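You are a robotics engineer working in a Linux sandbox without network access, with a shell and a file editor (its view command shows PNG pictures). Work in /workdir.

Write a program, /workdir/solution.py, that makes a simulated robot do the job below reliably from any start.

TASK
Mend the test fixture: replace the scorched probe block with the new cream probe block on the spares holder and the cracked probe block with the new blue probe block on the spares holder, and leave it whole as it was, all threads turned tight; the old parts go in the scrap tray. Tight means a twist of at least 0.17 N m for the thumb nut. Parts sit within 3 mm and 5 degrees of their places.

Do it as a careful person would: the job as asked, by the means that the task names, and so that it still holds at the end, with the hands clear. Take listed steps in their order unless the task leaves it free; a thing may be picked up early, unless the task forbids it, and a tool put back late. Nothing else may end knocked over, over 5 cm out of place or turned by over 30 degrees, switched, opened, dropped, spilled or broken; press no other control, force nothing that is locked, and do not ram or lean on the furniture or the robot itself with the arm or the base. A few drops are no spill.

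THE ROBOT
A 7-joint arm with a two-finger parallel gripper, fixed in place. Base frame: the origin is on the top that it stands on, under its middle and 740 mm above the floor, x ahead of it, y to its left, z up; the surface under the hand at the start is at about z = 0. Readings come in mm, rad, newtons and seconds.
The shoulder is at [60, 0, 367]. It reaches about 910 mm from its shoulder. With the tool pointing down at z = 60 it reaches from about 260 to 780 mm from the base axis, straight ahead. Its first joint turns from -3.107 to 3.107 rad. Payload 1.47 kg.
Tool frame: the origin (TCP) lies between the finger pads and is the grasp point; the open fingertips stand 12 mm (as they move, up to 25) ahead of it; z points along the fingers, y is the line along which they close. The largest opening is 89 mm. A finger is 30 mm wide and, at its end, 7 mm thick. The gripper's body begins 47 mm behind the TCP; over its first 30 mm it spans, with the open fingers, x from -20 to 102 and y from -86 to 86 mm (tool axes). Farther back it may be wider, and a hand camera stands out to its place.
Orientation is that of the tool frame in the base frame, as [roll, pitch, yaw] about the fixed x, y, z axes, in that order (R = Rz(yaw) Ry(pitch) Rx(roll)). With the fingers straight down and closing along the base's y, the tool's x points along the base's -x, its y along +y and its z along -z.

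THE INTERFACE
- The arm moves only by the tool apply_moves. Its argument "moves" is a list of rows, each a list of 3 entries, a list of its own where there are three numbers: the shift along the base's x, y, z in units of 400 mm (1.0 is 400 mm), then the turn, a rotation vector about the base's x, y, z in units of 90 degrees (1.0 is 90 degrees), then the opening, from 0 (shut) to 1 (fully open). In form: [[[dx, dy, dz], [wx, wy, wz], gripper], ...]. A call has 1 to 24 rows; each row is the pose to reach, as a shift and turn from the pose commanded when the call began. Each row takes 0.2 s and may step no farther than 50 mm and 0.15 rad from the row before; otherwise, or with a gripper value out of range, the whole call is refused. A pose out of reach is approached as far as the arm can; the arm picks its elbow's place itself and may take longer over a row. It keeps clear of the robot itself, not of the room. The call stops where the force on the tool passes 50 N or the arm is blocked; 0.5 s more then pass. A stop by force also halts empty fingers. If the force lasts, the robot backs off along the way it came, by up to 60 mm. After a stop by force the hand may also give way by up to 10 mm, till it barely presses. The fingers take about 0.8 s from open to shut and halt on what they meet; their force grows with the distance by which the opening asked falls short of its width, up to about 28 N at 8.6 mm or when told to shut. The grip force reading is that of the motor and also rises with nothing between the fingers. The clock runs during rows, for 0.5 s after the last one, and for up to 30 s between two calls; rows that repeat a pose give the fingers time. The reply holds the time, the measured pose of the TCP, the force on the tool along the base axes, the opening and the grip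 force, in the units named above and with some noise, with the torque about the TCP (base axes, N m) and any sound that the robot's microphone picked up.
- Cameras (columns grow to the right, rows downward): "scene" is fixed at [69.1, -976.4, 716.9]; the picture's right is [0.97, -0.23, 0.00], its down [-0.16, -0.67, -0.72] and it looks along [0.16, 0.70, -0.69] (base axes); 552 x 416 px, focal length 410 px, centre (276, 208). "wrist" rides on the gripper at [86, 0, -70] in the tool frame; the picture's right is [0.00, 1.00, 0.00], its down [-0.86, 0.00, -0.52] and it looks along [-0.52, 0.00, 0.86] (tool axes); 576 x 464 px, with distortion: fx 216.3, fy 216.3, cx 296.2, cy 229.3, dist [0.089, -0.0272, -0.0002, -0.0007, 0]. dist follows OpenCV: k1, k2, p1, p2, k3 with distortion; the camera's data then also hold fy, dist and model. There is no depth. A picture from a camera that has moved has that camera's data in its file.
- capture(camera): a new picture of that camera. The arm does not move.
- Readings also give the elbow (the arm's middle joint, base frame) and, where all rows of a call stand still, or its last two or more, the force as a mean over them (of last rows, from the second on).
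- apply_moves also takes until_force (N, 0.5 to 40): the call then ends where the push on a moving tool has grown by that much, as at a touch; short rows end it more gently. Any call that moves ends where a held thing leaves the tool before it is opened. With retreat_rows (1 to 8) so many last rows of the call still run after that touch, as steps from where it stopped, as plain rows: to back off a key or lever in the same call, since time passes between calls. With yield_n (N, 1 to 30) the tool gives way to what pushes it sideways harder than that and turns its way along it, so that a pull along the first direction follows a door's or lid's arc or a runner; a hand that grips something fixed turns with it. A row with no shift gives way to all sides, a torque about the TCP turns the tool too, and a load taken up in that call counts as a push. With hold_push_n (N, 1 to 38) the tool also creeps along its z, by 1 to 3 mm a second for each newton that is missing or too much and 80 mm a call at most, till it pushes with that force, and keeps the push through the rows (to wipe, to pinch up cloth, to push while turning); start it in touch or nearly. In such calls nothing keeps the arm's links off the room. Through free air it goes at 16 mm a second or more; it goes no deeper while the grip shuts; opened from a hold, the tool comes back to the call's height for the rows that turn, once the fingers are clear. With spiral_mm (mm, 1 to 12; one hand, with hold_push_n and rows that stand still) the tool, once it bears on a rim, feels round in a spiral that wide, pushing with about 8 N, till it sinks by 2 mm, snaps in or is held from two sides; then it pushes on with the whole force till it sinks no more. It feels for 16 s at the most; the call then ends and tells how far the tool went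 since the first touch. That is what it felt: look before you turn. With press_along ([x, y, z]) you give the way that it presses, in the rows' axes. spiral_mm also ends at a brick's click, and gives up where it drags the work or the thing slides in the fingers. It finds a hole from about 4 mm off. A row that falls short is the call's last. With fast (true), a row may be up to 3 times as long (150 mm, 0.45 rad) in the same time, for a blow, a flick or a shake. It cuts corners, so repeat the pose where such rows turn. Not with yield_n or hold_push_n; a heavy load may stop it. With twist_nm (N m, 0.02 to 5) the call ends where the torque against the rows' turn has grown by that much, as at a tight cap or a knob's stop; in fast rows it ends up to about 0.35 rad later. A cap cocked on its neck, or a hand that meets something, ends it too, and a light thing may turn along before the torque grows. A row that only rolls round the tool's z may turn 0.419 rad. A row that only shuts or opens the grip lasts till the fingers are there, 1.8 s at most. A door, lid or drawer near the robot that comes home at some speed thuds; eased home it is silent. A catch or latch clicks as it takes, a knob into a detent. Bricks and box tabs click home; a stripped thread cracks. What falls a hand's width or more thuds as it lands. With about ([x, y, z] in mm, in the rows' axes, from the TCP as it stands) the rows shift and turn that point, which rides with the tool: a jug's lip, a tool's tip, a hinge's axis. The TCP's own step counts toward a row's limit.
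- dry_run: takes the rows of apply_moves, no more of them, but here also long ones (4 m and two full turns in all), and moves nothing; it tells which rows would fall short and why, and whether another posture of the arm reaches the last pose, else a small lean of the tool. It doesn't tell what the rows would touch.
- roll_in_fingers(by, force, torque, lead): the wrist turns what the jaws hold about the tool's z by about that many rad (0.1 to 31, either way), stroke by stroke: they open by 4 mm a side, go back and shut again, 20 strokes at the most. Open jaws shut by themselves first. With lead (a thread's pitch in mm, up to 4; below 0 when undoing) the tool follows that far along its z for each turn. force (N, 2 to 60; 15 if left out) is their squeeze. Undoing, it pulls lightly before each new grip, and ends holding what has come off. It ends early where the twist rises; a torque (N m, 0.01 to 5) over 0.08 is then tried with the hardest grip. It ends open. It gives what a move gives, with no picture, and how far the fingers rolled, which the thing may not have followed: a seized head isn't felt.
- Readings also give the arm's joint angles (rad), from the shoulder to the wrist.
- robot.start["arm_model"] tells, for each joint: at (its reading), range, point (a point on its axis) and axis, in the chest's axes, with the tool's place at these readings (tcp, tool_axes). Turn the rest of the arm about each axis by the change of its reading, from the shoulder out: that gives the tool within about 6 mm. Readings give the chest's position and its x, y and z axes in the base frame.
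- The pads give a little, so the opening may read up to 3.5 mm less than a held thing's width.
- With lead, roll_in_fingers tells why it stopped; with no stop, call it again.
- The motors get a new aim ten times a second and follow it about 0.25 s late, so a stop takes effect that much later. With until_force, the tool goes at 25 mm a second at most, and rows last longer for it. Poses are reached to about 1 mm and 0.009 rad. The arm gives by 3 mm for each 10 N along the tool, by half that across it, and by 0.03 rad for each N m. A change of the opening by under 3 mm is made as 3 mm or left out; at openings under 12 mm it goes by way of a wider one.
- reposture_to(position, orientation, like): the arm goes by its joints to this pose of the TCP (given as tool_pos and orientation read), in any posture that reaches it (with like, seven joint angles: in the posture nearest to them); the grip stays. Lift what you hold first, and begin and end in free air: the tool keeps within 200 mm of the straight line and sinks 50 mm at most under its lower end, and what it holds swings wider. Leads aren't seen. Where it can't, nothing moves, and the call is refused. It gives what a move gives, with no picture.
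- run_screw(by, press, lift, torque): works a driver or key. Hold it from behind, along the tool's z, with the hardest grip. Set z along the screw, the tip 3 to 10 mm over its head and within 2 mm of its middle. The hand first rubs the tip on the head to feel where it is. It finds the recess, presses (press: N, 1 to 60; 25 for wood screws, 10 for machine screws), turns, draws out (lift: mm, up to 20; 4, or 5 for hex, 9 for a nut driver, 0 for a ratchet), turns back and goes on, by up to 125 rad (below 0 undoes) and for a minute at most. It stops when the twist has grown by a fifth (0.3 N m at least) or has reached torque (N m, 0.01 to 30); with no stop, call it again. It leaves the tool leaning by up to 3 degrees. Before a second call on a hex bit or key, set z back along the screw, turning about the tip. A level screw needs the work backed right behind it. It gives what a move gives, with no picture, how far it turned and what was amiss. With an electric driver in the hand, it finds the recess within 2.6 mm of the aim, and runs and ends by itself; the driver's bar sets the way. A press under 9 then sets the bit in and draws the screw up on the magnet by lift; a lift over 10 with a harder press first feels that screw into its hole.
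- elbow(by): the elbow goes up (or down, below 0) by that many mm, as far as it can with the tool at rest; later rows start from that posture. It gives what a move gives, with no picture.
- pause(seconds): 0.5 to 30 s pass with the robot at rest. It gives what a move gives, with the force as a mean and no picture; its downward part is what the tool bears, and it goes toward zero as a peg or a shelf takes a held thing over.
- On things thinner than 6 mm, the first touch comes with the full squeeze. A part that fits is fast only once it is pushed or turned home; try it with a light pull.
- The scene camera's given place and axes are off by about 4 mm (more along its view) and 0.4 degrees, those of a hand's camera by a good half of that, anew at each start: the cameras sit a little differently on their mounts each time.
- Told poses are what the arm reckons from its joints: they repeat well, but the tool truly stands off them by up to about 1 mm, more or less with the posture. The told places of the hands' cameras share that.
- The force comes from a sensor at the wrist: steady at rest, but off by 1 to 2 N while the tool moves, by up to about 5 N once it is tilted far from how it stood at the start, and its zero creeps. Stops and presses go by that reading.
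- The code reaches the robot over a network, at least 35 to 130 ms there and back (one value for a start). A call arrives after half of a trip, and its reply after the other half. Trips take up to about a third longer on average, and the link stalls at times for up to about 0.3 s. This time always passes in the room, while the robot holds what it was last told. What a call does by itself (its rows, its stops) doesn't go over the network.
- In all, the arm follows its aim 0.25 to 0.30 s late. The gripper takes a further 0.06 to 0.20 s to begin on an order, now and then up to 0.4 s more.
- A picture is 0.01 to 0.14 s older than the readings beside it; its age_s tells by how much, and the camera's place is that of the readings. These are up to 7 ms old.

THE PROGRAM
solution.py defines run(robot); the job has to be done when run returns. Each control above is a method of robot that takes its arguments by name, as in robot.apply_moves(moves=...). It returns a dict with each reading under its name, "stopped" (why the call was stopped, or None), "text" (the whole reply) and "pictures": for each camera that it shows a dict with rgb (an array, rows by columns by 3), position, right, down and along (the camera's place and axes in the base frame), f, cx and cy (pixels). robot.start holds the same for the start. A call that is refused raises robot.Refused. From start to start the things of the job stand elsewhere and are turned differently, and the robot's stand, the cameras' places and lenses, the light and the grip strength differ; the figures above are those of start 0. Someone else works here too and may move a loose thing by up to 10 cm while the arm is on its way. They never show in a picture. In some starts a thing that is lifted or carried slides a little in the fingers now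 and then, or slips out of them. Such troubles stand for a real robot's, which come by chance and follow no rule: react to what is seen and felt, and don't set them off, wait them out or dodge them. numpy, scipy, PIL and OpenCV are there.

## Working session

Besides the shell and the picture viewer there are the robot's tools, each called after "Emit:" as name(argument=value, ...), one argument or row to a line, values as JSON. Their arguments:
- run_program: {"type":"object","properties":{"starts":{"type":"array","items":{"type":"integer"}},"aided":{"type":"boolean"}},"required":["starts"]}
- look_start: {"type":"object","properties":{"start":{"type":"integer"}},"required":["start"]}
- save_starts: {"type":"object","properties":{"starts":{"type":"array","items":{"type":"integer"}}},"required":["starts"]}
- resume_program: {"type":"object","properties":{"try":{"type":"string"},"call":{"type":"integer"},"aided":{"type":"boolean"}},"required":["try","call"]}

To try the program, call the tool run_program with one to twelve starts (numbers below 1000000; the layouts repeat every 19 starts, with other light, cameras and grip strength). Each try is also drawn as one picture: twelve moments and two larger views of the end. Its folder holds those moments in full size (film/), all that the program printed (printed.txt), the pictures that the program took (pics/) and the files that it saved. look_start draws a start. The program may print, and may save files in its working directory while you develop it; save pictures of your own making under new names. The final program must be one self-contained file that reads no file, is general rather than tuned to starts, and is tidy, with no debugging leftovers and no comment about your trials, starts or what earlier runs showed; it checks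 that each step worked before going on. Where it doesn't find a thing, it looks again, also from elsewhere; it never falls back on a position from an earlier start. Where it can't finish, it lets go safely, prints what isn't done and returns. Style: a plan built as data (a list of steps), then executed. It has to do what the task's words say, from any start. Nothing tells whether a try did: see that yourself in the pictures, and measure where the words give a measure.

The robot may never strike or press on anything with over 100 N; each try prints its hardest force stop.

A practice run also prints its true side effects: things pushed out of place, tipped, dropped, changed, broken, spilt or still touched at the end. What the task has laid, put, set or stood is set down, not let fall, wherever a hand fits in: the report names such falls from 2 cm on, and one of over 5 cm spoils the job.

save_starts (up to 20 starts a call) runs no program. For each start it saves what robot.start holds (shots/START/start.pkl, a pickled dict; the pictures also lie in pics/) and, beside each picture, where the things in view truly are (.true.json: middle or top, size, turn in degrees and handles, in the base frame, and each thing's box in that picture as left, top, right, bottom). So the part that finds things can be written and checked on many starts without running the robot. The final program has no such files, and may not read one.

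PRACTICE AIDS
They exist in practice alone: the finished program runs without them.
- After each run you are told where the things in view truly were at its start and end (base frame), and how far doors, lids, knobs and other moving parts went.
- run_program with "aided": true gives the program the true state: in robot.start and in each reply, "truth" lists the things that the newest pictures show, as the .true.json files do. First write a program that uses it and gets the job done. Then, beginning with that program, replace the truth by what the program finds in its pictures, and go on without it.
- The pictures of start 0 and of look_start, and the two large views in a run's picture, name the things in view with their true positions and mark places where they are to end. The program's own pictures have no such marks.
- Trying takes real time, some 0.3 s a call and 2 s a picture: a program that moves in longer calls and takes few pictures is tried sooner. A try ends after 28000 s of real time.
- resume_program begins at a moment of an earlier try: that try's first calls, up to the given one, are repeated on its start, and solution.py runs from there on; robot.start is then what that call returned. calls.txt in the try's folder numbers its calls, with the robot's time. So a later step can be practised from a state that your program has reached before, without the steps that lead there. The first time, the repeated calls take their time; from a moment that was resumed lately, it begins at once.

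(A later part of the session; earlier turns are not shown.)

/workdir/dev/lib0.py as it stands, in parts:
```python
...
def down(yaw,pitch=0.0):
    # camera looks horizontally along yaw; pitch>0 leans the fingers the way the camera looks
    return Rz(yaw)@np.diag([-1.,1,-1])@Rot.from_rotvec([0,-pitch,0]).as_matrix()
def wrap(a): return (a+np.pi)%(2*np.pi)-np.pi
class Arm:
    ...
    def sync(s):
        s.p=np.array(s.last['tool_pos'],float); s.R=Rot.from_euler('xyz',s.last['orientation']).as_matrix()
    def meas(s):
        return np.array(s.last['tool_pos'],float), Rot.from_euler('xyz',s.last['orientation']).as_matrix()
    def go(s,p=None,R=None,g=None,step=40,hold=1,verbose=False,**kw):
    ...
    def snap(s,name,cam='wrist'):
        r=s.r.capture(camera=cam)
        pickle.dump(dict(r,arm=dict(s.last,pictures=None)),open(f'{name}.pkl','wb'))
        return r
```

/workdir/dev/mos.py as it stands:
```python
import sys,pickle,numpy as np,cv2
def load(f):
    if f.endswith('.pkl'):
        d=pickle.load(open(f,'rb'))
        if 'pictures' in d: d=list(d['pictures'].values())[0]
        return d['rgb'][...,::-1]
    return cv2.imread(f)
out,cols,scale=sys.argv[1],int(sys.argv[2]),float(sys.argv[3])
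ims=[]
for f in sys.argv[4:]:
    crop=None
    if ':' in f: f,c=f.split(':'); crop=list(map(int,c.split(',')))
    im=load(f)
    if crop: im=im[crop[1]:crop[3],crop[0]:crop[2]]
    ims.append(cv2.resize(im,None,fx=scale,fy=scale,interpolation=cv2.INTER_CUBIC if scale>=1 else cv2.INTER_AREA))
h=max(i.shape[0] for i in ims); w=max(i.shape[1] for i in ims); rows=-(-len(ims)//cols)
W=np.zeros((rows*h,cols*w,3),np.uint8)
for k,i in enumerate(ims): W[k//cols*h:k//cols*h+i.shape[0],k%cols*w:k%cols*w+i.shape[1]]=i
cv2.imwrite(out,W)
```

```bash
cd /workdir; cat > dev/e6.py <<'E'
def err(a):
    q,Q=a.meas(); return np.r_[(q-a.p).round(1), (1000*Rot.from_matrix(Q@a.R.T).as_rotvec()).round(0)]
def run(robot):
    np.set_printoptions(suppress=True,linewidth=150)
    a=Arm(robot)
    a.go([260,-350,200],down(np.radians(180)),hold=2); print('first',err(a))
    for k in range(2): a.go(hold=2); print('zero',err(a))
    for d in ([0.1,0,0],[0.1,0,0],[0.3,0,0],[0.3,0,0],[0.5,0,0],[1,0,0],[1,0,0],[-1,0,0],[-1,0,0],[0,1,0],[0,1,0],[0,-1,0],[0,0,-1],[0,0,-1],[0,0,-3],[0,0,-3],[0,0,-10],[0,0,-10],[0,0,10],[0,0,10],[0,0,-10],[0,0,-10],[10,0,0],[10,0,0],[-10,0,0],[-10,0,0]):
        a.go(a.p+d,hold=2); print(d,err(a))
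    for k in range(3): a.go(a.p+[0,0,-5],hold=1,until_force=5); print('uf',err(a))
    for k in range(3): a.go(a.p+[0,0,-5],hold=1,yield_n=5); print('y',err(a))
    for k in range(3): a.go(g=0.5+0.1*k); print('g',err(a))
    print(robot.dry_run(moves=[[[0.5,0,0],[0,0,1],1],[[2,0,0],[0,0,1],1]]))
    print([x for x in dir(robot) if not x.startswith('_')])
E
cat dev/lib0.py dev/e6.py > solution.py
```

```text
(no output)
```

Emit:
run_program(
  starts=[0],
)

```text
start 0: the program ran to its end; ended at 53 s after 40 calls; force stops 0; side effects: none; picture: runs/008_start0/film.png
truly, at the start (base frame, mm): cream probe block middle [260.0, -290.0, 51.0], turned -90.0 degrees; cream probe block middle [142.0, -433.0, 17.0], turned -29.0 degrees; blue probe block middle [280.0, 44.0, 17.0], turned 102.0 degrees; blue probe block middle [260.0, -410.0, 51.0], turned -90.0 degrees; guide plate middle [260.0, -350.0, 60.0], turned -90.0 degrees; thumb nut middle [260.0, -238.0, 72.0], turned -90.0 degrees; thumb nut middle [260.0, -462.0, 72.0], turned -90.0 degrees; scorched probe block middle [260.0, -330.0, 51.0], turned -90.0 degrees; cracked probe block middle [260.0, -370.0, 51.0], turned -90.0 degrees; scrap top [260.0, -620.0, 4.0], turned -90.0 degrees; leaflet middle [464.0, -285.0, 133.0], turned -76.0 degrees; spares holder middle [260.0, -85.0, 6.0], turned -90.0 degrees
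truly, at the end (base frame, mm): cream probe block middle [260.0, -290.0, 51.0], turned -90.0 degrees; cream probe block middle [142.0, -433.0, 17.0], turned -29.0 degrees; blue probe block middle [280.0, 44.0, 17.0], turned 102.0 degrees; blue probe block middle [260.0, -410.0, 51.0], turned -90.0 degrees; guide plate middle [260.0, -350.0, 60.0], turned -90.0 degrees; thumb nut middle [260.0, -238.0, 72.0], turned -90.0 degrees; thumb nut middle [260.0, -462.0, 72.0], turned -90.0 degrees; scorched probe block middle [260.0, -330.0, 51.0], turned -90.0 degrees; cracked probe block middle [260.0, -370.0, 51.0], turned -90.0 degrees; scrap top [260.0, -620.0, 4.0], turned -90.0 degrees; leaflet middle [464.0, -285.0, 133.0], turned -76.0 degrees; spares holder middle [260.0, -85.0, 6.0], turned -90.0 degrees; scrap tray middle [260.0, -620.0, 18.0], turned -90.0 degrees
first [ 0.   0.1 -0.3 -1.   2.   0. ]
zero [ 0.1  0.3 -0.3  1.   2.  -0. ]
zero [ 0.1  0.3 -0.4  1.   2.  -0. ]
[0.1, 0, 0] [ 0.   0.3 -0.4  1.   2.  -0. ]
[0.1, 0, 0] [-0.1  0.3 -0.4  1.   2.  -0. ]
[0.3, 0, 0] [ 0.9 -0.1  0.1  1.   2.  -0. ]
[0.3, 0, 0] [ 0.6 -0.1  0.1  1.   2.  -0. ]
[0.5, 0, 0] [ 0.1 -0.1  0.1  1.   2.  -0. ]
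[1, 0, 0] [ 0.4  0.8 -0.1  1.   2.  -0. ]
[1, 0, 0] [ 0.2  0.4 -0.3  1.   2.  -0. ]
[-1, 0, 0] [ 0.2  0.5  0.1 -0.   2.   0. ]
[-1, 0, 0] [-0.2 -0.2 -0.1 -0.   2.   0. ]
[0, 1, 0] [ 0.2 -0.1 -0.1  0.   2.  -0. ]
[0, 1, 0] [ 0.7 -0.1 -0.2  0.   2.  -0. ]
[0, -1, 0] [ 0.4 -0.4 -0.3 -0.   2.   0. ]
[0, 0, -1] [ 0.3 -0.2 -0.3 -1.   2.   0. ]
[0, 0, -1] [ 0.1 -0.1 -0.3 -1.   2.   0. ]
[0, 0, -3] [ 0.1  0.3  0.1 -1.   2.   0. ]
[0, 0, -3] [ 0.2  0.2  0.3  1.   2.  -0. ]
[0, 0, -10] [-0.3  0.7 -0.2 -0.   2.   0. ]
[0, 0, -10] [-0.1  0.2  0.1  1.   2.  -0. ]
[0, 0, 10] [ 0.3  0.  -0.2  1.   2.  -0. ]
[0, 0, 10] [-0.   0.2 -0.4  1.   2.  -0. ]
[0, 0, -10] [ 0.9  0.8 -0.5  1.   2.  -0. ]
[0, 0, -10] [-0.2  0.  -0.4  1.   2.  -0. ]
[10, 0, 0] [ 0.4  0.  -0.4  0.   2.  -0. ]
[10, 0, 0] [ 0.2  0.4 -0.4  0.   2.  -0. ]
[-10, 0, 0] [ 0.6  0.5 -0.4  0.   2.  -0. ]
[-10, 0, 0] [ 0.5  0.7 -0.5  0.   2.  -0. ]
uf [ 0.2 -0.1  0.   0.   2.  -0. ]
uf [ 0.3 -0.3 -0.4  2.   2.  -0. ]
uf [-0.2  0.5  0.   1.   2.  -0. ]
y [ 0.4  0.2  0.1  1.   2.  -0. ]
y [ 0.5  0.  -0.1  1.   2.  -0. ]
y [ 0.6  0.  -0.1  1.   2.  -0. ]
g [ 0.6  0.  -0.1 -0.   2.   0. ]
g [ 0.6  0.  -0.2 -0.   2.   0. ]
g [ 0.6  0.  -0.2 -0.   2.   0. ]
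{'stopped': None, 'text': 'would fall short: row 2 (row 2: the arm is stretched; short by 366.0 mm and 0.0 rad; no clear posture reaches the last pose from here)', 'would fall short': 'row 2 (row 2: the arm is stretched; short by 366.0 mm and 0.0 rad; no clear posture reaches the last pose from here)', 'pictures': {}}
['Refused', 'start']
```

```bash
cd /workdir; head -n 14 $(ls -d runs/* | tail -1)/printed.txt | cut -c1-300
```

```text
first [ 0.   0.1 -0.3 -1.   2.   0. ]
zero [ 0.1  0.3 -0.3  1.   2.  -0. ]
zero [ 0.1  0.3 -0.4  1.   2.  -0. ]
[0.1, 0, 0] [ 0.   0.3 -0.4  1.   2.  -0. ]
[0.1, 0, 0] [-0.1  0.3 -0.4  1.   2.  -0. ]
[0.3, 0, 0] [ 0.9 -0.1  0.1  1.   2.  -0. ]
[0.3, 0, 0] [ 0.6 -0.1  0.1  1.   2.  -0. ]
[0.5, 0, 0] [ 0.1 -0.1  0.1  1.   2.  -0. ]
[1, 0, 0] [ 0.4  0.8 -0.1  1.   2.  -0. ]
[1, 0, 0] [ 0.2  0.4 -0.3  1.   2.  -0. ]
[-1, 0, 0] [ 0.2  0.5  0.1 -0.   2.   0. ]
[-1, 0, 0] [-0.2 -0.2 -0.1 -0.   2.   0. ]
[0, 1, 0] [ 0.2 -0.1 -0.1  0.   2.  -0. ]
[0, 1, 0] [ 0.7 -0.1 -0.2  0.   2.  -0. ]
```

```bash
cd /workdir; cat > dev/e7.py <<'E'
def short(r): 
    t=[l for l in r['text'].split('\n') if not l.startswith(('chest','elbow','joints allow','mean f','joint a','orient','grasp','clock'))]
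    print(' | '.join(t))
def tr(r,n): print('   T',[(t['centre'],t['yaw'],t['tilt']) for t in r['truth'] if n in t['name']])
def get(r,n): return [t for t in r['truth'] if n in t['name']]
def run(robot):
    a=Arm(robot)
    D=down(np.radians(-90))
    a.go([70,-450,150],D,g=0.8,hold=2); a.go([70,-450,60]); t=get(a.snap('x'),'plate')[0]; print(t)
    c=np.array(t['centre']); a.go(c*[1,1,0]+[0,0,60],down(np.radians(t['yaw']))); a.snap('pl0'); a.go(c*[1,1,0]+[0,0,24.5],hold=2); a.go(g=0,hold=4); short(a.last)
    a.go(a.p+[0,0,110]); a.go([260,-350,130],D); a.go([260,-350,97],hold=2); tr(a.snap('pl'),'plate')
    for dx,dy,dw in ((2,0,0),(1.5,0,0),(1,0,0),(-1,0,0),(-1.5,0,0),(0,2,0),(0,1.5,0),(0,1,0),(0,-1,0),(0,-1.5,0),(0,0,0.6),(0,0,-0.6),(0,0,0),(0,0,0)):
        a.go([260+dx,-350+dy,96],down(np.radians(-90+dw)),hold=2);  r=a.go(a.p-[0,0,18],until_force=4,step=2); print(dx,dy,dw,r['tool_pos'],r['orientation'],r['contact_force'],r['moment'],[(t['centre'],t['yaw'],t['tilt']) for t in get(a.snap('x'),'plate')])
        a.go(a.p*[1,1,0]+[0,0,96],hold=2)
    for dx,dy,dw in ((2,1,0),(-1,-2,0.7)):
        a.go([260+dx,-350+dy,94],down(np.radians(-90+dw)),hold=2)
        r=robot.apply_moves(moves=[[[0,0,0],[0,0,0],0]]*3,hold_push_n=6,spiral_mm=4); short(r); a.last=r; a.sync(); tr(a.snap('x'),'plate')
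        a.go(a.p*[1,1,0]+[0,0,96],hold=2)
    a.go([260,-350,96],D,hold=2); r=a.go(a.p-[0,0,18],until_force=4,step=2); print(r['tool_pos'])
    a.go(g=0.8,hold=3); a.go([260,-350,130]); tr(a.snap('x'),'plate')
    D=down(np.radians(180))
    a.go([149,-530,130],D,g=0.5); t=[t for t in get(a.snap('x'),'nut') if t['centre'][1]<-400][0]; c=np.array(t['centre'])*[1,1,0]
    a.go(c+[0,0,100]); a.go(c+[0,0,28],hold=2);a.go(g=0,hold=3); a.go(c+[0,0,130]); a.go([260,-462,130]); 
    for dx,dy in ((2,0),(-1,2),(-2,-2),(0,0)):
        a.go([260+dx,-462+dy,105],D,hold=2); t0=a.last['clock']
        r=robot.apply_moves(moves=[[[0,0,0],[0,0,0],0]]*3,hold_push_n=5,spiral_mm=4); short(r); a.last=r; a.sync(); tr(a.snap('x'),'nut'); print(r['clock']-t0)
        if (dx,dy)!=(0,0): a.go(a.p*[1,1,0]+[0,0,106],hold=2)
E
cat dev/lib0.py dev/e7.py > solution.py
```

```text
(no output)
```

Emit:
resume_program(
  try="runs/006_start0",
  call=158,
  aided=true,
)

```text
start 0: the program ran to its end; ended at 715 s after 102 calls; force stops 0; side effects: tf nut1 is still touched; picture: runs/009_start0/film.png
truly, at the start (base frame, mm): cream probe block middle [260.0, -290.0, 51.0], turned -90.0 degrees; cream probe block middle [142.0, -433.0, 17.0], turned -29.0 degrees; blue probe block middle [280.0, 44.0, 17.0], turned 102.0 degrees; blue probe block middle [260.0, -410.0, 51.0], turned -90.0 degrees; guide plate middle [260.0, -350.0, 60.0], turned -90.0 degrees; thumb nut middle [260.0, -238.0, 72.0], turned -90.0 degrees; thumb nut middle [260.0, -462.0, 72.0], turned -90.0 degrees; scorched probe block middle [260.0, -330.0, 51.0], turned -90.0 degrees; cracked probe block middle [260.0, -370.0, 51.0], turned -90.0 degrees; scrap top [260.0, -620.0, 4.0],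 turned -90.0 degrees; leaflet middle [464.0, -285.0, 133.0], turned -76.0 degrees; spares holder middle [260.0, -85.0, 6.0], turned -90.0 degrees
truly, at the end (base frame, mm): cream probe block middle [260.0, -290.0, 51.0], turned -90.0 degrees; cream probe block middle [260.0, -330.0, 51.0], turned -90.0 degrees; blue probe block middle [260.0, -410.0, 51.0], turned -90.0 degrees; guide plate middle [260.0, -351.0, 60.0], turned -90.0 degrees; thumb nut middle [150.0, -230.0, 8.0], turned 90.0 degrees; thumb nut middle [260.0, -462.0, 78.0], turned 91.0 degrees; scorched probe block middle [260.0, -645.0, 21.0], turned -90.0 degrees; cracked probe block middle [260.0, -595.0, 21.0], turned -90.0 degrees; scrap top [260.0, -620.0, 4.0], turned -90.0 degrees; scrap tray middle [260.0, -620.0, 18.0], turned -90.0 degrees; leaflet middle [464.0, -285.0, 133.0], turned -76.0 degrees; torch middle [30.0, -730.0, 22.0], turned -103.0 degrees; spares holder middle [260.0, -85.0, 6.0], turned -90.0 degrees
0.6 [260.6, -350.0, 81.6] [3.136, 0.003, 1.571] [-0.5, -0.2, -2.0] [0.01, -0.08, 0.02] [([261.0, -350.0, 60.0], -90.0, 0)]
0 0 0 [260.2, -349.9, 81.3] [-3.138, 0.002, 1.571] [-0.5, 0.5, -2.0] [-0.08, -0.07, 0.01] [([260.0, -349.0, 61.0], -90.0, 0)]
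0 0 0 [259.5, -349.7, 81.4] [3.136, 0.004, 1.571] [-0.4, 0.3, -2.0] [-0.06, -0.07, 0.02] [([260.0, -349.0, 60.0], -90.0, 0)]
tool_pos: [259.9, -347.9, 79.1] | contact_force: [-1.8, 0.6, 5.9] | moment: [-0.04, 0.02, 0.53] | gripper_width: 50.1 | the tool went since the first touch: [-1.1, 1.7, -2.1]
   T [([260.0, -351.0, 60.0], -90.0, 0)]
tool_pos: [259.4, -347.6, 79.4] | contact_force: [0.7, 0.5, -2.3] | moment: [-0.02, -0.1, -0.01] | gripper_width: 50.1 | the tool went since the first touch: [0.3, 0.7, -9.4] | stopped in row 3: it sank and bears again, or is held from two sides; the commanded pose is now the measured one
   T [([259.0, -351.0, 60.0], -90.0, 1)]
[260.9, -348.3, 93.8]
   T [([260.0, -351.0, 60.0], -90.0, 0)]
tool_pos: [259.0, -462.2, 97.9] | contact_force: [-0.5, -0.6, 1.0] | moment: [-0.07, -0.09, 0.0] | gripper_width: 24.1 | the tool went since the first touch: [-2.2, 2.0, -5.0] | stopped in row 3: it sank and bears again, or is held from two sides; the commanded pose is now the measured one
   T [([150.0, -230.0, 8.0], 90.0, 0), ([260.0, -462.0, 78.0], 91.0, 0)]
6.899999999999977
tool_pos: [258.8, -462.3, 97.5] | contact_force: [0.0, -0.2, 0.7] | moment: [-0.11, -0.06, -0.01] | gripper_width: 24.1 | the tool went since the first touch: [-0.9, -1.8, -5.2] | stopped in row 3: it sank and bears again, or is held from two sides; the commanded pose is now the measured one
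   T [([150.0, -230.0, 8.0], 90.0, 0), ([260.0, -462.0, 78.0], 91.0, 0)]
9.0
tool_pos: [258.9, -462.3, 97.4] | contact_force: [-1.3, -0.8, 0.9] | moment: [-0.05, -0.15, 0.0] | gripper_width: 24.1 | the tool went since the first touch: [0.5, 2.3, -5.0] | stopped in row 3: it sank and bears again, or is held from two sides; the commanded pose is now the measured one
   T [([150.0, -230.0, 8.0], 90.0, 0), ([260.0, -462.0, 78.0], 91.0, 0)]
6.800000000000068
tool_pos: [259.0, -462.3, 97.3] | contact_force: [-1.1, 0.3, 1.0] | moment: [-0.05, -0.07, 0.03] | gripper_width: 24.1 | the tool went since the first touch: [-1.3, 0.1, -4.6] | stopped in row 3: it sank and bears again, or is held from two sides; the commanded pose is now the measured one
   T [([150.0, -230.0, 8.0], 90.0, 0), ([260.0, -462.0, 78.0], 91.0, 0)]
5.7999999999999545
```

```bash
cd /workdir; head -n 19 $(ls -d runs/* | tail -1)/printed.txt | cut -c1-300
```

```text
{'name': 'guide plate', 'centre': [87.0, -513.0, 4.0], 'size': [252.0, 50.0, 8.0], 'yaw': -90.0, 'tilt': 0, 'foot_top_z': [0.0, 8.0]}
tool_pos: [87.0, -513.1, 25.2] | contact_force: [-1.4, 0.3, 0.6] | moment: [0.14, -0.08, 0.07] | gripper_width: 50.1
   T [([260.0, -350.0, 77.0], -90.0, 0)]
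2 0 0 [261.0, -350.4, 92.9] [-3.137, -0.002, 1.569] [-2.9, 0.9, -1.8] [-0.04, -0.02, 0.02] [([261.0, -350.0, 72.0], -90.0, 0)]
1.5 0 0 [260.8, -350.8, 95.6] [3.142, 0.004, 1.569] [-3.9, -0.7, -1.6] [-0.02, 0.0, 0.05] [([261.0, -350.0, 74.0], -90.0, 0)]
1 0 0 [260.8, -349.6, 90.9] [-3.136, 0.0, 1.569] [-4.1, 0.5, -1.1] [-0.05, -0.02, 0.04] [([261.0, -349.0, 70.0], -90.0, 0)]
-1 0 0 [260.6, -349.7, 90.2] [3.14, 0.004, 1.569] [-1.6, 0.4, -2.6] [-0.01, -0.05, 0.01] [([261.0, -349.0, 69.0], -90.0, 0)]
-1.5 0 0 [259.7, -349.8, 81.4] [3.137, -0.002, 1.576] [1.1, 0.9, -2.1] [-0.19, -0.14, -0.22] [([260.0, -349.0, 61.0], -90.0, 0)]
0 2 0 [259.1, -349.6, 93.0] [-3.14, -0.005, 1.571] [-0.1, -3.0, -2.1] [-0.04, -0.02, 0.0] [([259.0, -349.0, 72.0], -90.0, 0)]
0 1.5 0 [259.2, -349.7, 90.6] [3.136, 0.002, 1.573] [-0.6, -3.0, -2.6] [-0.05, -0.07, 0.01] [([259.0, -349.0, 70.0], -90.0, 0)]
0 1 0 [260.5, -349.6, 95.1] [-3.142, 0.003, 1.571] [-0.2, -1.2, -1.7] [-0.02, -0.07, 0.02] [([260.0, -349.0, 74.0], -90.0, 0)]
0 -1 0 [259.6, -350.0, 81.4] [-3.14, 0.003, 1.569] [-0.1, 0.4, -2.1] [-0.07, -0.02, 0.01] [([259.0, -350.0, 61.0], -90.0, 0)]
0 -1.5 0 [259.4, -351.4, 92.3] [-3.141, -0.007, 1.569] [-0.9, 1.2, -2.4] [0.02, -0.1, -0.02] [([260.0, -351.0, 71.0], -90.0, 1)]
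0 0 0.6 [260.1, -351.4, 90.4] [-3.135, 0.003, 1.576] [-1.7, -0.1, -1.9] [0.01, -0.08, -0.12] [([260.0, -351.0, 69.0], -90.0, 0)]
0 0 -0.6 [260.6, -350.0, 81.6] [3.136, 0.003, 1.571] [-0.5, -0.2, -2.0] [0.01, -0.08, 0.02] [([261.0, -350.0, 60.0], -90.0, 0)]
0 0 0 [260.2, -349.9, 81.3] [-3.138, 0.002, 1.571] [-0.5, 0.5, -2.0] [-0.08, -0.07, 0.01] [([260.0, -349.0, 61.0], -90.0, 0)]
0 0 0 [259.5, -349.7, 81.4] [3.136, 0.004, 1.571] [-0.4, 0.3, -2.0] [-0.06, -0.07, 0.02] [([260.0, -349.0, 60.0], -90.0, 0)]
tool_pos: [259.9, -347.9, 79.1] | contact_force: [-1.8, 0.6, 5.9] | moment: [-0.04, 0.02, 0.53] | gripper_width: 50.1 | the tool went since the first touch: [-1.1, 1.7, -2.1]
   T [([260.0, -351.0, 60.0], -90.0, 0)]
```

```bash
cd /workdir; cat > dev/v0.py <<'E'
import numpy as np, cv2, pickle
from scipy.spatial.transform import Rotation as Rot
def loadpic(f,cam=None):
    d=pickle.load(open(f,'rb'))['pictures']; return d[cam] if cam else list(d.values())[0]
def project(p,P):
    q=(np.asarray(P,float)-p['position'])@np.array([p['right'],p['down'],p['along']]).T
    x,y=q[...,0]/q[...,2],q[...,1]/q[...,2]
    k1,k2,p1,p2,k3=p.get('dist',np.zeros(5)); r=x*x+y*y; s=1+r*(k1+r*(k2+r*k3))
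    return np.stack([p['f']*(x*s+2*p1*x*y+p2*(r+2*x*x))+p['cx'],p.get('fy',p['f'])*(y*s+p1*(r+2*y*y)+2*p2*x*y)+p['cy']],-1)
def ortho(p,o,yaw,z,xr,yr,s,grid=10):
    X,Y=np.meshgrid(np.arange(xr[0],xr[1],1/s),np.arange(yr[1],yr[0],-1/s))
    c,n=np.cos(yaw),np.sin(yaw)
    uv=project(p,np.stack([o[0]+c*X-n*Y,o[1]+n*X+c*Y,0*X+z],-1)).astype(np.float32)
    im=cv2.remap(np.ascontiguousarray(p['rgb'][...,::-1]),uv[...,0],uv[...,1],cv2.INTER_CUBIC)
    if grid:
        for x in range(-1000,1000,grid):
            for y in range(-1000,1000,grid):
                u,v=int((x-xr[0])*s),int((yr[1]-y)*s)
                if 0<=u<im.shape[1] and 0<=v<im.shape[0]: cv2.circle(im,(u,v),2 if x%(5*grid)==0 and y%(5*grid)==0 else 1,(0,0,255) if x and y else (0,255,255),-1)
    return im
E
python3 -c "
import sys; sys.path.insert(0,'dev')
from v0 import *
F=((260,-350),-np.pi/2)
a=ortho(loadpic('runs/006_start0/e2.pkl'),*F,34,(-160,160),(-65,65),4)
b=ortho(loadpic('runs/003_start0/f0.pkl'),*F,64,(-160,160),(-45,45),4)
c=ortho(loadpic('runs/006_start0/e0.pkl'),*F,42,(-160,160),(-45,45),4)
cv2.imwrite('pics/a.png',np.vstack([a,b,c]))
"
```

```text
(no output)
```

View /workdir/pics/a.png

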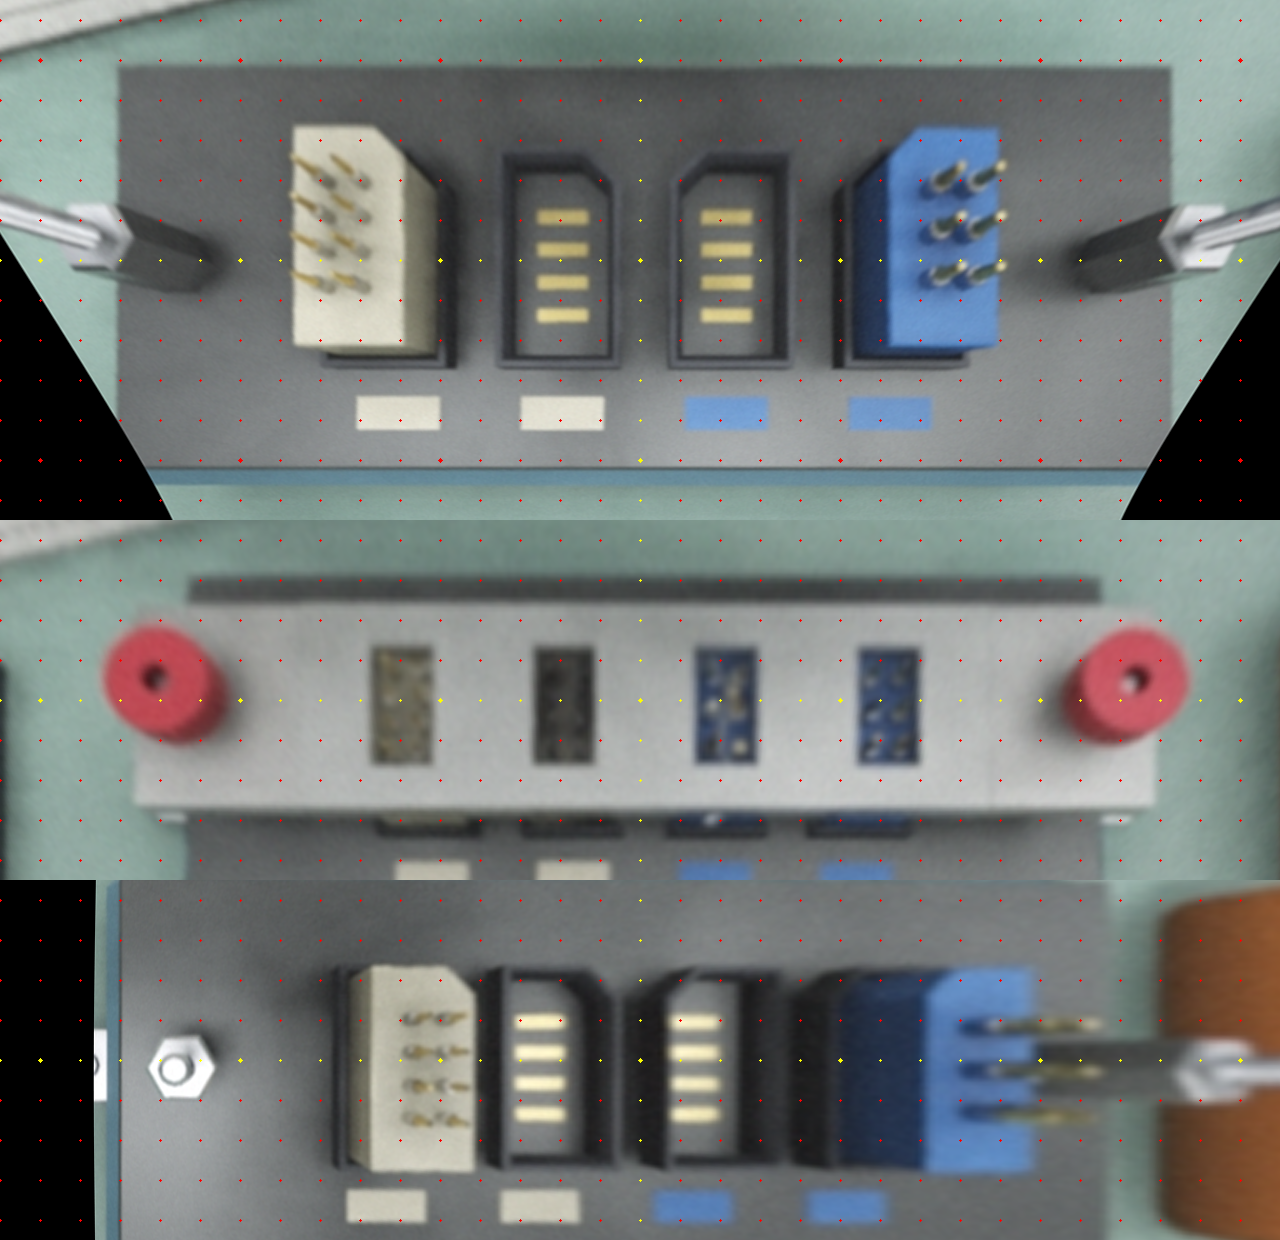

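```bash
cd /workdir; cat > dev/t1.py <<'E'
import sys; sys.path.insert(0,'dev')
from v0 import *
P={i:loadpic(f'shots/{i}/start.pkl','scene') for i in range(19)}
def tri(obs):
    A=np.zeros((3,3));b=np.zeros(3)
    for i,u,v in obs:
        p=P[i]; d=p['along']+p['right']*(u-p['cx'])/p['f']+p['down']*(v-p['cy'])/p['f']; d/=np.linalg.norm(d); M=np.eye(3)-np.outer(d,d); A+=M; b+=M@p['position']
    X=np.linalg.solve(A,b); return X.round(0),[ (project(P[i],X)-[u,v]).round(1) for i,u,v in obs]
print(tri([(0,222,153),(5,196,107),(6,247,100),(13,301,101)]))
print(tri([(0,108,163),(5,97,167),(6,136,86),(13,182,93)]))
print(tri([(11,296,102),(3,172,183),(16,176,158),(14,184,132)]))
E
python3 dev/t1.py; python3 dev/mos.py pics/a.png 3 2 shots/0/pics/000_scene.png:50,0,330,230 shots/5/pics/000_scene.png:0,0,280,230 shots/11/pics/000_scene.png:80,0,360,230 shots/2/pics/000_scene.png:30,30,310,260 shots/18/pics/000_scene.png:60,30,340,260 shots/1/pics/000_scene.png:150,0,430,230
```

```text
(array([100., 168., -42.]), [array([-16.5, -15.5]), array([-15.7,  38.3]), array([ 15.3, -18.5]), array([6.4, 0.7])])
(array([-191.,   51.,  -40.]), [array([2.5, 8.7]), array([-23.2, -31. ]), array([16.8,  3.8]), array([10.8, 17.2])])
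(array([132., 217.,  94.]), [array([-5.2,  7.5]), array([-1.2, -4.7]), array([ 0.6, -0.2]), array([ 1.5, -3.4])])
```

View /workdir/pics/a.png

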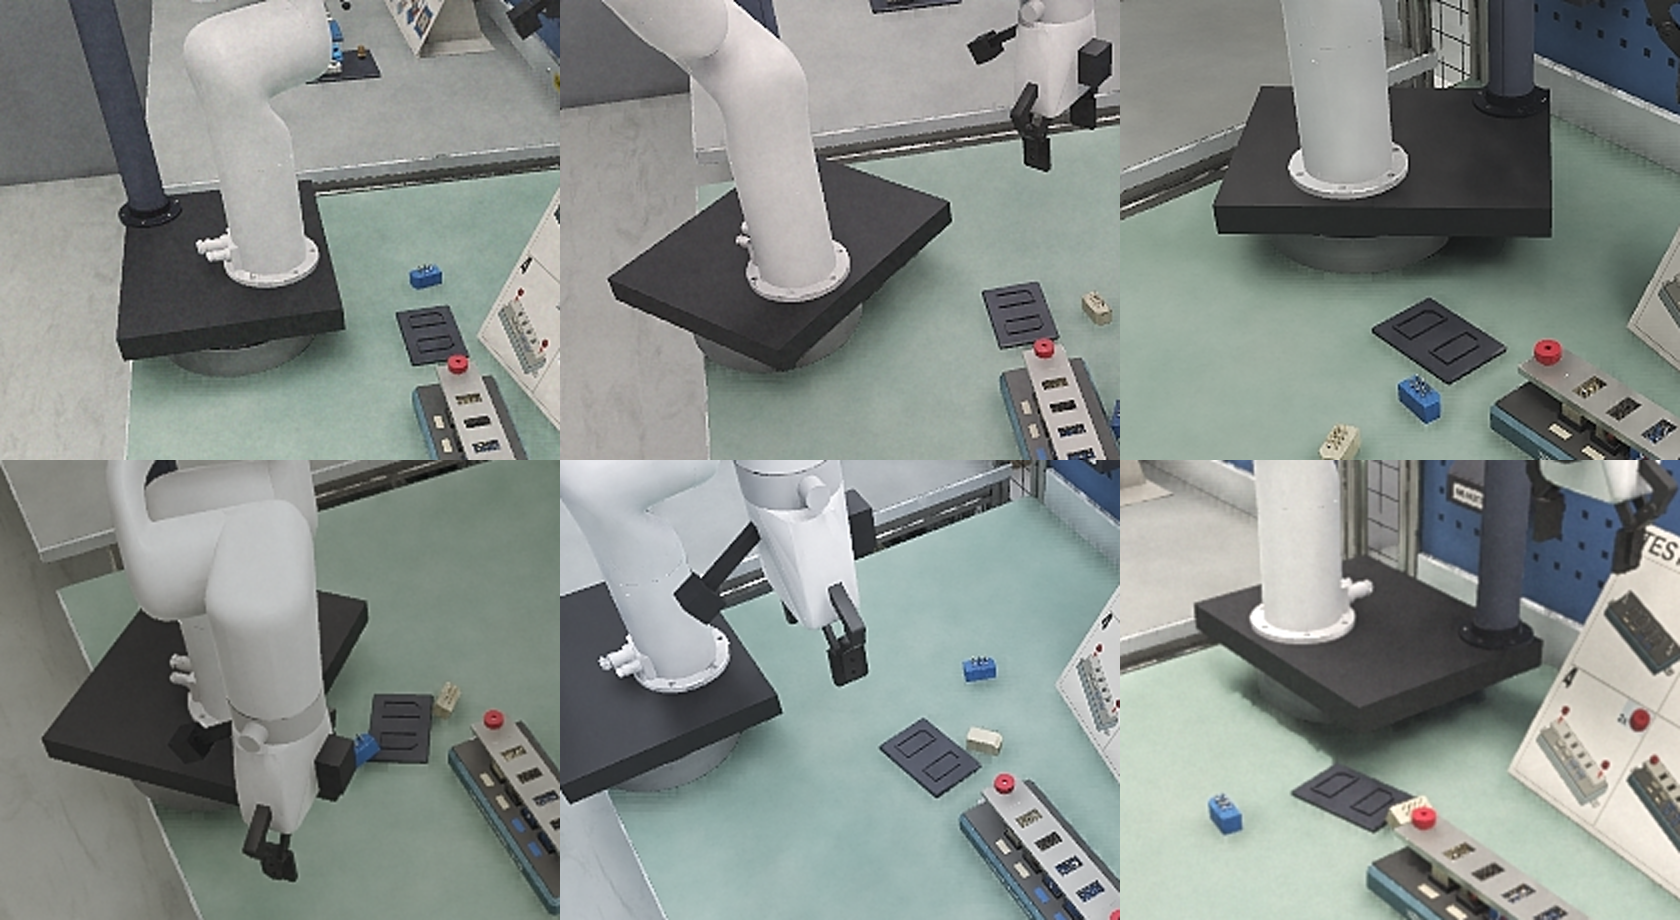

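```bash
cd /workdir; cat > dev/t1.py <<'E'
import sys; sys.path.insert(0,'dev')
from v0 import *
P={i:loadpic(f'shots/{i}/start.pkl','scene') for i in range(19)}
def bp(i,u,v,z):
    p=P[i]; d=p['along']+p['right']*(u-p['cx'])/p['f']+p['down']*(v-p['cy'])/p['f']; return (p['position']+d*(z-p['position'][2])/d[2]).round(0)
print([bp(0,50+u/2,v/2,100) for u,v in ((343,311),(118,340),(312,181),(150,212))], bp(0,50+343/2,330/2,70))
print([bp(5,(u-560)/2,v/2,100) for u,v in ((950,203),(783,352),(610,280))])
print([bp(11,80+(u-1120)/2,v/2,100) for u,v in ((1214,207),(1551,209),(1259,87),(1549,88),(1511,100))])
print([bp(1,150+(u-1120)/2,(v-460)/2,100) for u,v in ((1195,606),(1360,707),(1541,643),(1497,632))])
s=pickle.load(open('shots/3/start.pkl','rb'))
m=s['arm_model']; at=np.array(m['at']); pts=np.array(m['point']); ax=np.array(m['axis'])
# zero-configuration axes
T=np.eye(3); t=np.zeros(3)
for i in range(7):
    a=T@ax[i]; p=T@pts[i]+t; print(i,a.round(3),p.round(1))
    R=Rot.from_rotvec(-at[i]*a/np.linalg.norm(a)).as_matrix(); T=R@T; t=R@(t-p)+p
print((T@m['tcp']+t).round(1),(T@np.array(m['tool_axes']).T).round(3))
# things in the fixture frame
import json
for i in range(19):
    t=json.load(open(f'shots/{i}/pics/000_scene.true.json'))['things']+json.load(open(f'shots/{i}/pics/000_wrist.true.json'))['things']
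    pl=[x for x in t if x['name']=='guide plate'][0]; o=np.array(pl['centre'][:2]); y=np.radians(pl['yaw']); R=np.array([[np.cos(y),np.sin(y)],[-np.sin(y),np.cos(y)]])
    seen=set(); out=[]
    for x in t:
        if 'centre' in x and (x['name'] in ('leaflet','spares holder') or 'probe' in x['name'] and x['centre'][2]<40) and x['name'] not in seen:
            seen.add(x['name']); out.append((x['name'][:5],*(R@(np.array(x['centre'][:2])-o)).round().astype(int).tolist(),int((x['yaw']-pl['yaw']+180)%360-180)))
    print(i,'robot',(R@([60,0]-o)).round(),out)
E
python3 dev/t1.py
```

```text
[array([ 125., -135.,  100.]), array([-147., -131.,  100.]), array([123., 210., 100.]), array([-119.,  170.,  100.])] [ 122. -134.   70.]
[array([144., 203., 100.]), array([ 146., -135.,  100.]), array([-128., -137.,  100.])]
[array([ 120., -121.,  100.]), array([122., 227., 100.]), array([-162., -124.,  100.]), array([-162.,  229.,  100.]), array([-129.,  184.,  100.])]
[array([ 139., -145.,  100.]), array([133., 197., 100.]), array([-133.,  199.,  100.]), array([-113.,  144.,  100.])]
0 [0. 0. 1.] [60.  0.  0.]
1 [0. 1. 0.] [60.  0.  0.]
2 [-0.  0.  1.] [ 60.   -0.  293.1]
3 [-0.  1.  0.] [112.5  -0.  293. ]
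4 [ 0. -0.  1.] [ 35.   -0.  635.5]
5 [-0.  1.  0.] [ 35.   -0.  635.5]
6 [-0. -0.  1.] [-41.   -0.  732.5]
[-4.100e+01 -1.000e-01  8.823e+02] [[-1. -0. -0.]
 [ 0. -1. -0.]
 [-0. -0.  1.]]
0 robot [-350. -200.] [('cream', 83, -118, 61), ('blue ', -394, 20, -168), ('leafl', -65, 204, 14), ('spare', -265, 0, 0)]
1 robot [-500.  130.] [('cream', -190, 50, -4), ('blue ', -317, -103, 82), ('leafl', 14, 277, -6), ('spare', -269, 35, 13)]
2 robot [-257. -267.] [('cream', -220, -9, 46), ('blue ', -190, -151, 11)]
3 robot [-340. -310.] [('cream', -60, 99, 15), ('blue ', -364, 42, 6), ('spare', -265, 0, 0)]
4 robot [-500.  130.] [('cream', -214, 114, 82), ('blue ', -282, -126, -18), ('leafl', 67, 276, -18)]
5 robot [-308. -268.] [('cream', -240, 99, -76), ('blue ', -33, 75, -116), ('spare', -265, -1, 0)]
6 robot [-507.  -18.] [('cream', -21, 102, -20), ('blue ', -327, -138, 100), ('spare', -264, 0, 0), ('leafl', -104, 276, 4)]
7 robot [-500.  130.] [('cream', 39, -179, -67), ('blue ', -333, -97, -131), ('leafl', -59, 252, 15), ('spare', -265, 0, 0)]
8 robot [-457.  132.] [('cream', -188, 96, -119), ('blue ', -259, -133, 53), ('leafl', 31, 290, 8), ('spare', -264, 0, 0)]
9 robot [-407. -267.] [('cream', -337, -119, 48), ('blue ', -215, -188, 110)]
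10 robot [-400. -200.] [('cream', 21, 77, 69), ('blue ', -156, 129, 133), ('spare', -265, 0, 0)]
11 robot [-457.   47.] [('cream', -197, -177, -152), ('blue ', -199, -79, -96), ('leafl', 78, 206, -11)]
12 robot [-400. -250.] [('cream', -224, -105, -98), ('blue ', -179, 110, 73)]
13 robot [-457.  132.] [('cream', -135, 91, 151), ('blue ', -246, -140, -5), ('leafl', -80, 281, -8), ('spare', -264, 0, 0)]
14 robot [-390. -260.] [('cream', -134, -162, 129), ('blue ', -265, 99, 131), ('spare', -265, 0, 0), ('leafl', 55, 291, -1)]
15 robot [-450. -200.] [('cream', -192, -172, -147), ('blue ', -261, 56, 114), ('leafl', 25, 247, 4)]
16 robot [-390. -260.] [('cream', -181, 131, 175), ('blue ', -351, 116, 158), ('leafl', 76, 229, -6), ('spare', -265, 0, 0)]
17 robot [-400. -250.] [('cream', -241, -122, 17), ('blue ', 66, -175, -21), ('spare', -265, 0, 0), ('leafl', 73, 321, -3)]
18 robot [-500. -250.] [('cream', -235, 51, 151), ('blue ', -353, 115, -20), ('spare', -254, -26, 10)]
```

```bash
cd /workdir; cat > dev/kin.py <<'E'
class Kin:
    def __init__(s,start):
        m=start['arm_model']; s.at=np.array(m['at']); s.lim=np.array(m['range']); c=np.array(start['chest position'])
        s.pts=np.array(m['point'])+c; s.ax=np.array(m['axis']); s.ax/=np.linalg.norm(s.ax,axis=1)[:,None]; s.tcp=np.array(m['tcp'])+c; s.R=np.array(m['tool_axes']).T
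    def fk(s,q):
        T=np.eye(3); t=np.zeros(3); A=[];P=[]
        for i,M in enumerate(Rot.from_rotvec(s.ax*(q-s.at)[:,None]).as_matrix()):
            A.append(T@s.ax[i]); P.append(T@s.pts[i]+t); t=t+T@(s.pts[i]-M@s.pts[i]); T=T@M
        return T@s.tcp+t,T@s.R,np.array(A),np.array(P)
    def ik(s,p,R):
        b=np.arctan2(p[1],p[0]-60); q=np.array([b,0.3,0,2.1,0,0.8,wrap(b-np.arctan2(R[1,1],R[0,1])-np.pi/2)]); q[6]=wrap(q[6]-np.pi*0)
        idx=[0,1,3,4,5,6]
        for k in range(60):
            t,T,A,P=s.fk(q); e=np.r_[p-t,200*Rot.from_matrix(R@T.T).as_rotvec()]
            if np.abs(e).max()<0.5: break
            J=np.c_[np.cross(A,t-P),200*A].T[:,idx]; d=np.linalg.solve(J.T@J+100*np.eye(6),J.T@e); q[idx]+=d/max(1,np.abs(d).max()/0.4)
            q[:6]=np.clip(q[:6],s.lim[:6,0],s.lim[:6,1])
        q[6]=wrap(q[6]); return q,np.abs(e).max()
E
cat > dev/e8.py <<'E'
def run(robot):
    np.set_printoptions(suppress=True,linewidth=150,precision=2)
    a=Arm(robot); K=Kin(robot.start)
    a.go([380,0,200],down(np.radians(120))); a.go([380,0,150],down(np.pi),hold=2); print(a.last['joint angles'],K.ik(a.p,a.R))
    def test(p,R):
        pre=p-R[:,2]*60
        rows=[[list((x-a.p)/400),list(Rot.from_matrix(R@a.R.T).as_rotvec()/(np.pi/2)),0.7] for x in (pre,p)]
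        t=robot.dry_run(moves=rows)['text']; q,e=K.ik(p,R); print(p,q,round(e,1),t[:150].replace('would fall short: ',''))
    for yaw in (180,100):
      for tilt in (0,15,30,45):
        print('yaw',yaw,'inward',tilt)
        for x in (270,245,220,190):
            test(np.array([x,0,36.]),Rot.from_rotvec([0,np.radians(tilt),0]).as_matrix()@down(np.radians(yaw)))
    for tilt in (0,15,30):
        print('outward',tilt)
        for x in (780,820,860):
            test(np.array([x,0,38.]),Rot.from_rotvec([0,-np.radians(tilt),0]).as_matrix()@down(np.pi))
E
cat dev/lib0.py dev/kin.py dev/e8.py > solution.py
```

```text
(no output)
```

Emit:
run_program(
  starts=[5],
)

```text
start 5: the program ran to its end; ended at 12 s after 44 calls; force stops 0; side effects: none; picture: runs/010_start5/film.png
truly, at the start (base frame, mm): cream probe block middle [424.0, 14.0, 51.0], turned -45.0 degrees; cream probe block middle [367.0, 212.0, 17.0], turned -121.0 degrees; blue probe block middle [497.0, 48.0, 17.0], turned -161.0 degrees; blue probe block middle [509.0, -71.0, 51.0], turned -45.0 degrees; guide plate middle [467.0, -28.0, 60.0], turned -45.0 degrees; thumb nut middle [387.0, 51.0, 72.0], turned -45.0 degrees; thumb nut middle [546.0, -107.0, 72.0], turned -45.0 degrees; scorched probe block middle [453.0, -14.0, 51.0], turned -45.0 degrees; cracked probe block middle [481.0, -42.0, 51.0], turned -45.0 degrees; scrap top [658.0, -219.0, 4.0], turned -45.0 degrees; spares holder middle [279.0, 159.0, 6.0], turned -45.0 degrees
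truly, at the end (base frame, mm): cream probe block middle [424.0, 14.0, 51.0], turned -45.0 degrees; cream probe block middle [367.0, 212.0, 17.0], turned -121.0 degrees; blue probe block middle [497.0, 48.0, 17.0], turned -161.0 degrees; blue probe block middle [509.0, -71.0, 51.0], turned -45.0 degrees; guide plate middle [467.0, -28.0, 60.0], turned -45.0 degrees; thumb nut middle [387.0, 51.0, 72.0], turned -45.0 degrees; thumb nut middle [546.0, -107.0, 72.0], turned -45.0 degrees; scorched probe block middle [453.0, -14.0, 51.0], turned -45.0 degrees; cracked probe block middle [481.0, -42.0, 51.0], turned -45.0 degrees; scrap top [658.0, -219.0, 4.0], turned -45.0 degrees; spares holder middle [279.0, 159.0, 6.0], turned -45.0 degrees; scrap tray middle [658.0, -219.0, 18.0], turned -45.0 degrees; leaflet middle [759.0, 72.0, 133.0], turned -27.0 degrees
3  0.    3.16  0.   -0.48  1.4 ] 80.6 row 1, 2 (row 1: joint 4 at its end (1 is at the shoulder); short by 49.0 mm and 0.349 rad; no clear posture reaches the last pose f
yaw 100 inward 15
[270.   0.  36.] [-0.    0.26  0.    2.89 -0.    0.25  1.4 ] 0.0 every row is in reach
[245.   0.  36.] [-0.    0.23  0.    2.97 -0.    0.2   1.4 ] 0.1 every row is in reach
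[220.   0.  36.] [-0.    0.21  0.    3.05 -0.    0.15  1.4 ] 0.0 every row is in reach
[190.   0.  36.] [-0.    0.19  0.    3.14  0.    0.08  1.4 ] 0.1 row 2 (row 2: the arm would meet the robot's body; short by 53.0 mm and 0.0 rad; no clear posture reaches the last pose from here; i
yaw 100 inward 30
[270.   0.  36.] [-0.    0.37  0.    2.67 -0.    0.62  1.4 ] 0.0 every row is in reach
[245.   0.  36.] [-0.    0.34  0.    2.75 -0.    0.58  1.4 ] 0.0 every row is in reach
[220.   0.  36.] [-0.    0.31  0.    2.83 -0.    0.53  1.4 ] 0.0 every row is in reach
[190.   0.  36.] [-0.    0.28  0.    2.92 -0.    0.46  1.4 ] 0.1 every row is in reach
yaw 100 inward 45
[270.   0.  36.] [-0.    0.55  0.    2.43 -0.    0.95  1.4 ] 0.1 every row is in reach
[245.   0.  36.] [-0.    0.52  0.    2.51 -0.    0.9   1.4 ] 0.4 every row is in reach
[220.   0.  36.] [-0.    0.49  0.    2.6  -0.    0.84  1.4 ] 0.0 every row is in reach
[190.   0.  36.] [-0.    0.45  0.    2.7  -0.    0.78  1.4 ] 0.0 every row is in reach
outward 0
[780.   0.  38.] [-0.    1.48  0.    0.47 -0.    1.19 -0.  ] 0.3 every row is in reach
[820.   0.  38.] [-0.    1.46  0.    0.51 -0.    1.15 -0.  ] 37.8 row 1, 2 (row 1: the arm is stretched; short by 36.0 mm and 0.0 rad; no clear posture reaches the last pose from here; it does with 
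[860.   0.  38.] [-0.    1.46  0.    0.5  -0.    1.12 -0.  ] 70.4 row 1, 2 (row 1: the arm is stretched; short by 77.0 mm and 0.0 rad; no clear posture reaches the last pose from here)
outward 15
[780.   0.  38.] [-0.    1.12  0.    1.24  0.    0.52 -0.  ] 0.0 every row is in reach
[820.   0.  38.] [-0.    1.32  0.    0.85  0.    0.7  -0.  ] 0.1 every row is in reach
[860.   0.  38.] [-0.    1.48  0.    0.54  0.    0.84 -0.  ] 24.4 row 2 (row 2: the arm is stretched; short by 58.0 mm and 0.0 rad; no clear posture reaches the last pose from here)
outward 30
[780.   0.  38.] [-0.    1.07  0.    1.51  0.    0.04 -0.  ] 0.0 every row is in reach
[820.   0.  38.] [-0.    1.19  0.    1.26  0.    0.17 -0.  ] 0.1 every row is in reach
[860.   0.  38.] [-0.    1.37  0.    0.89  0.    0.35 -0.  ] 0.1 every row is in reach
```

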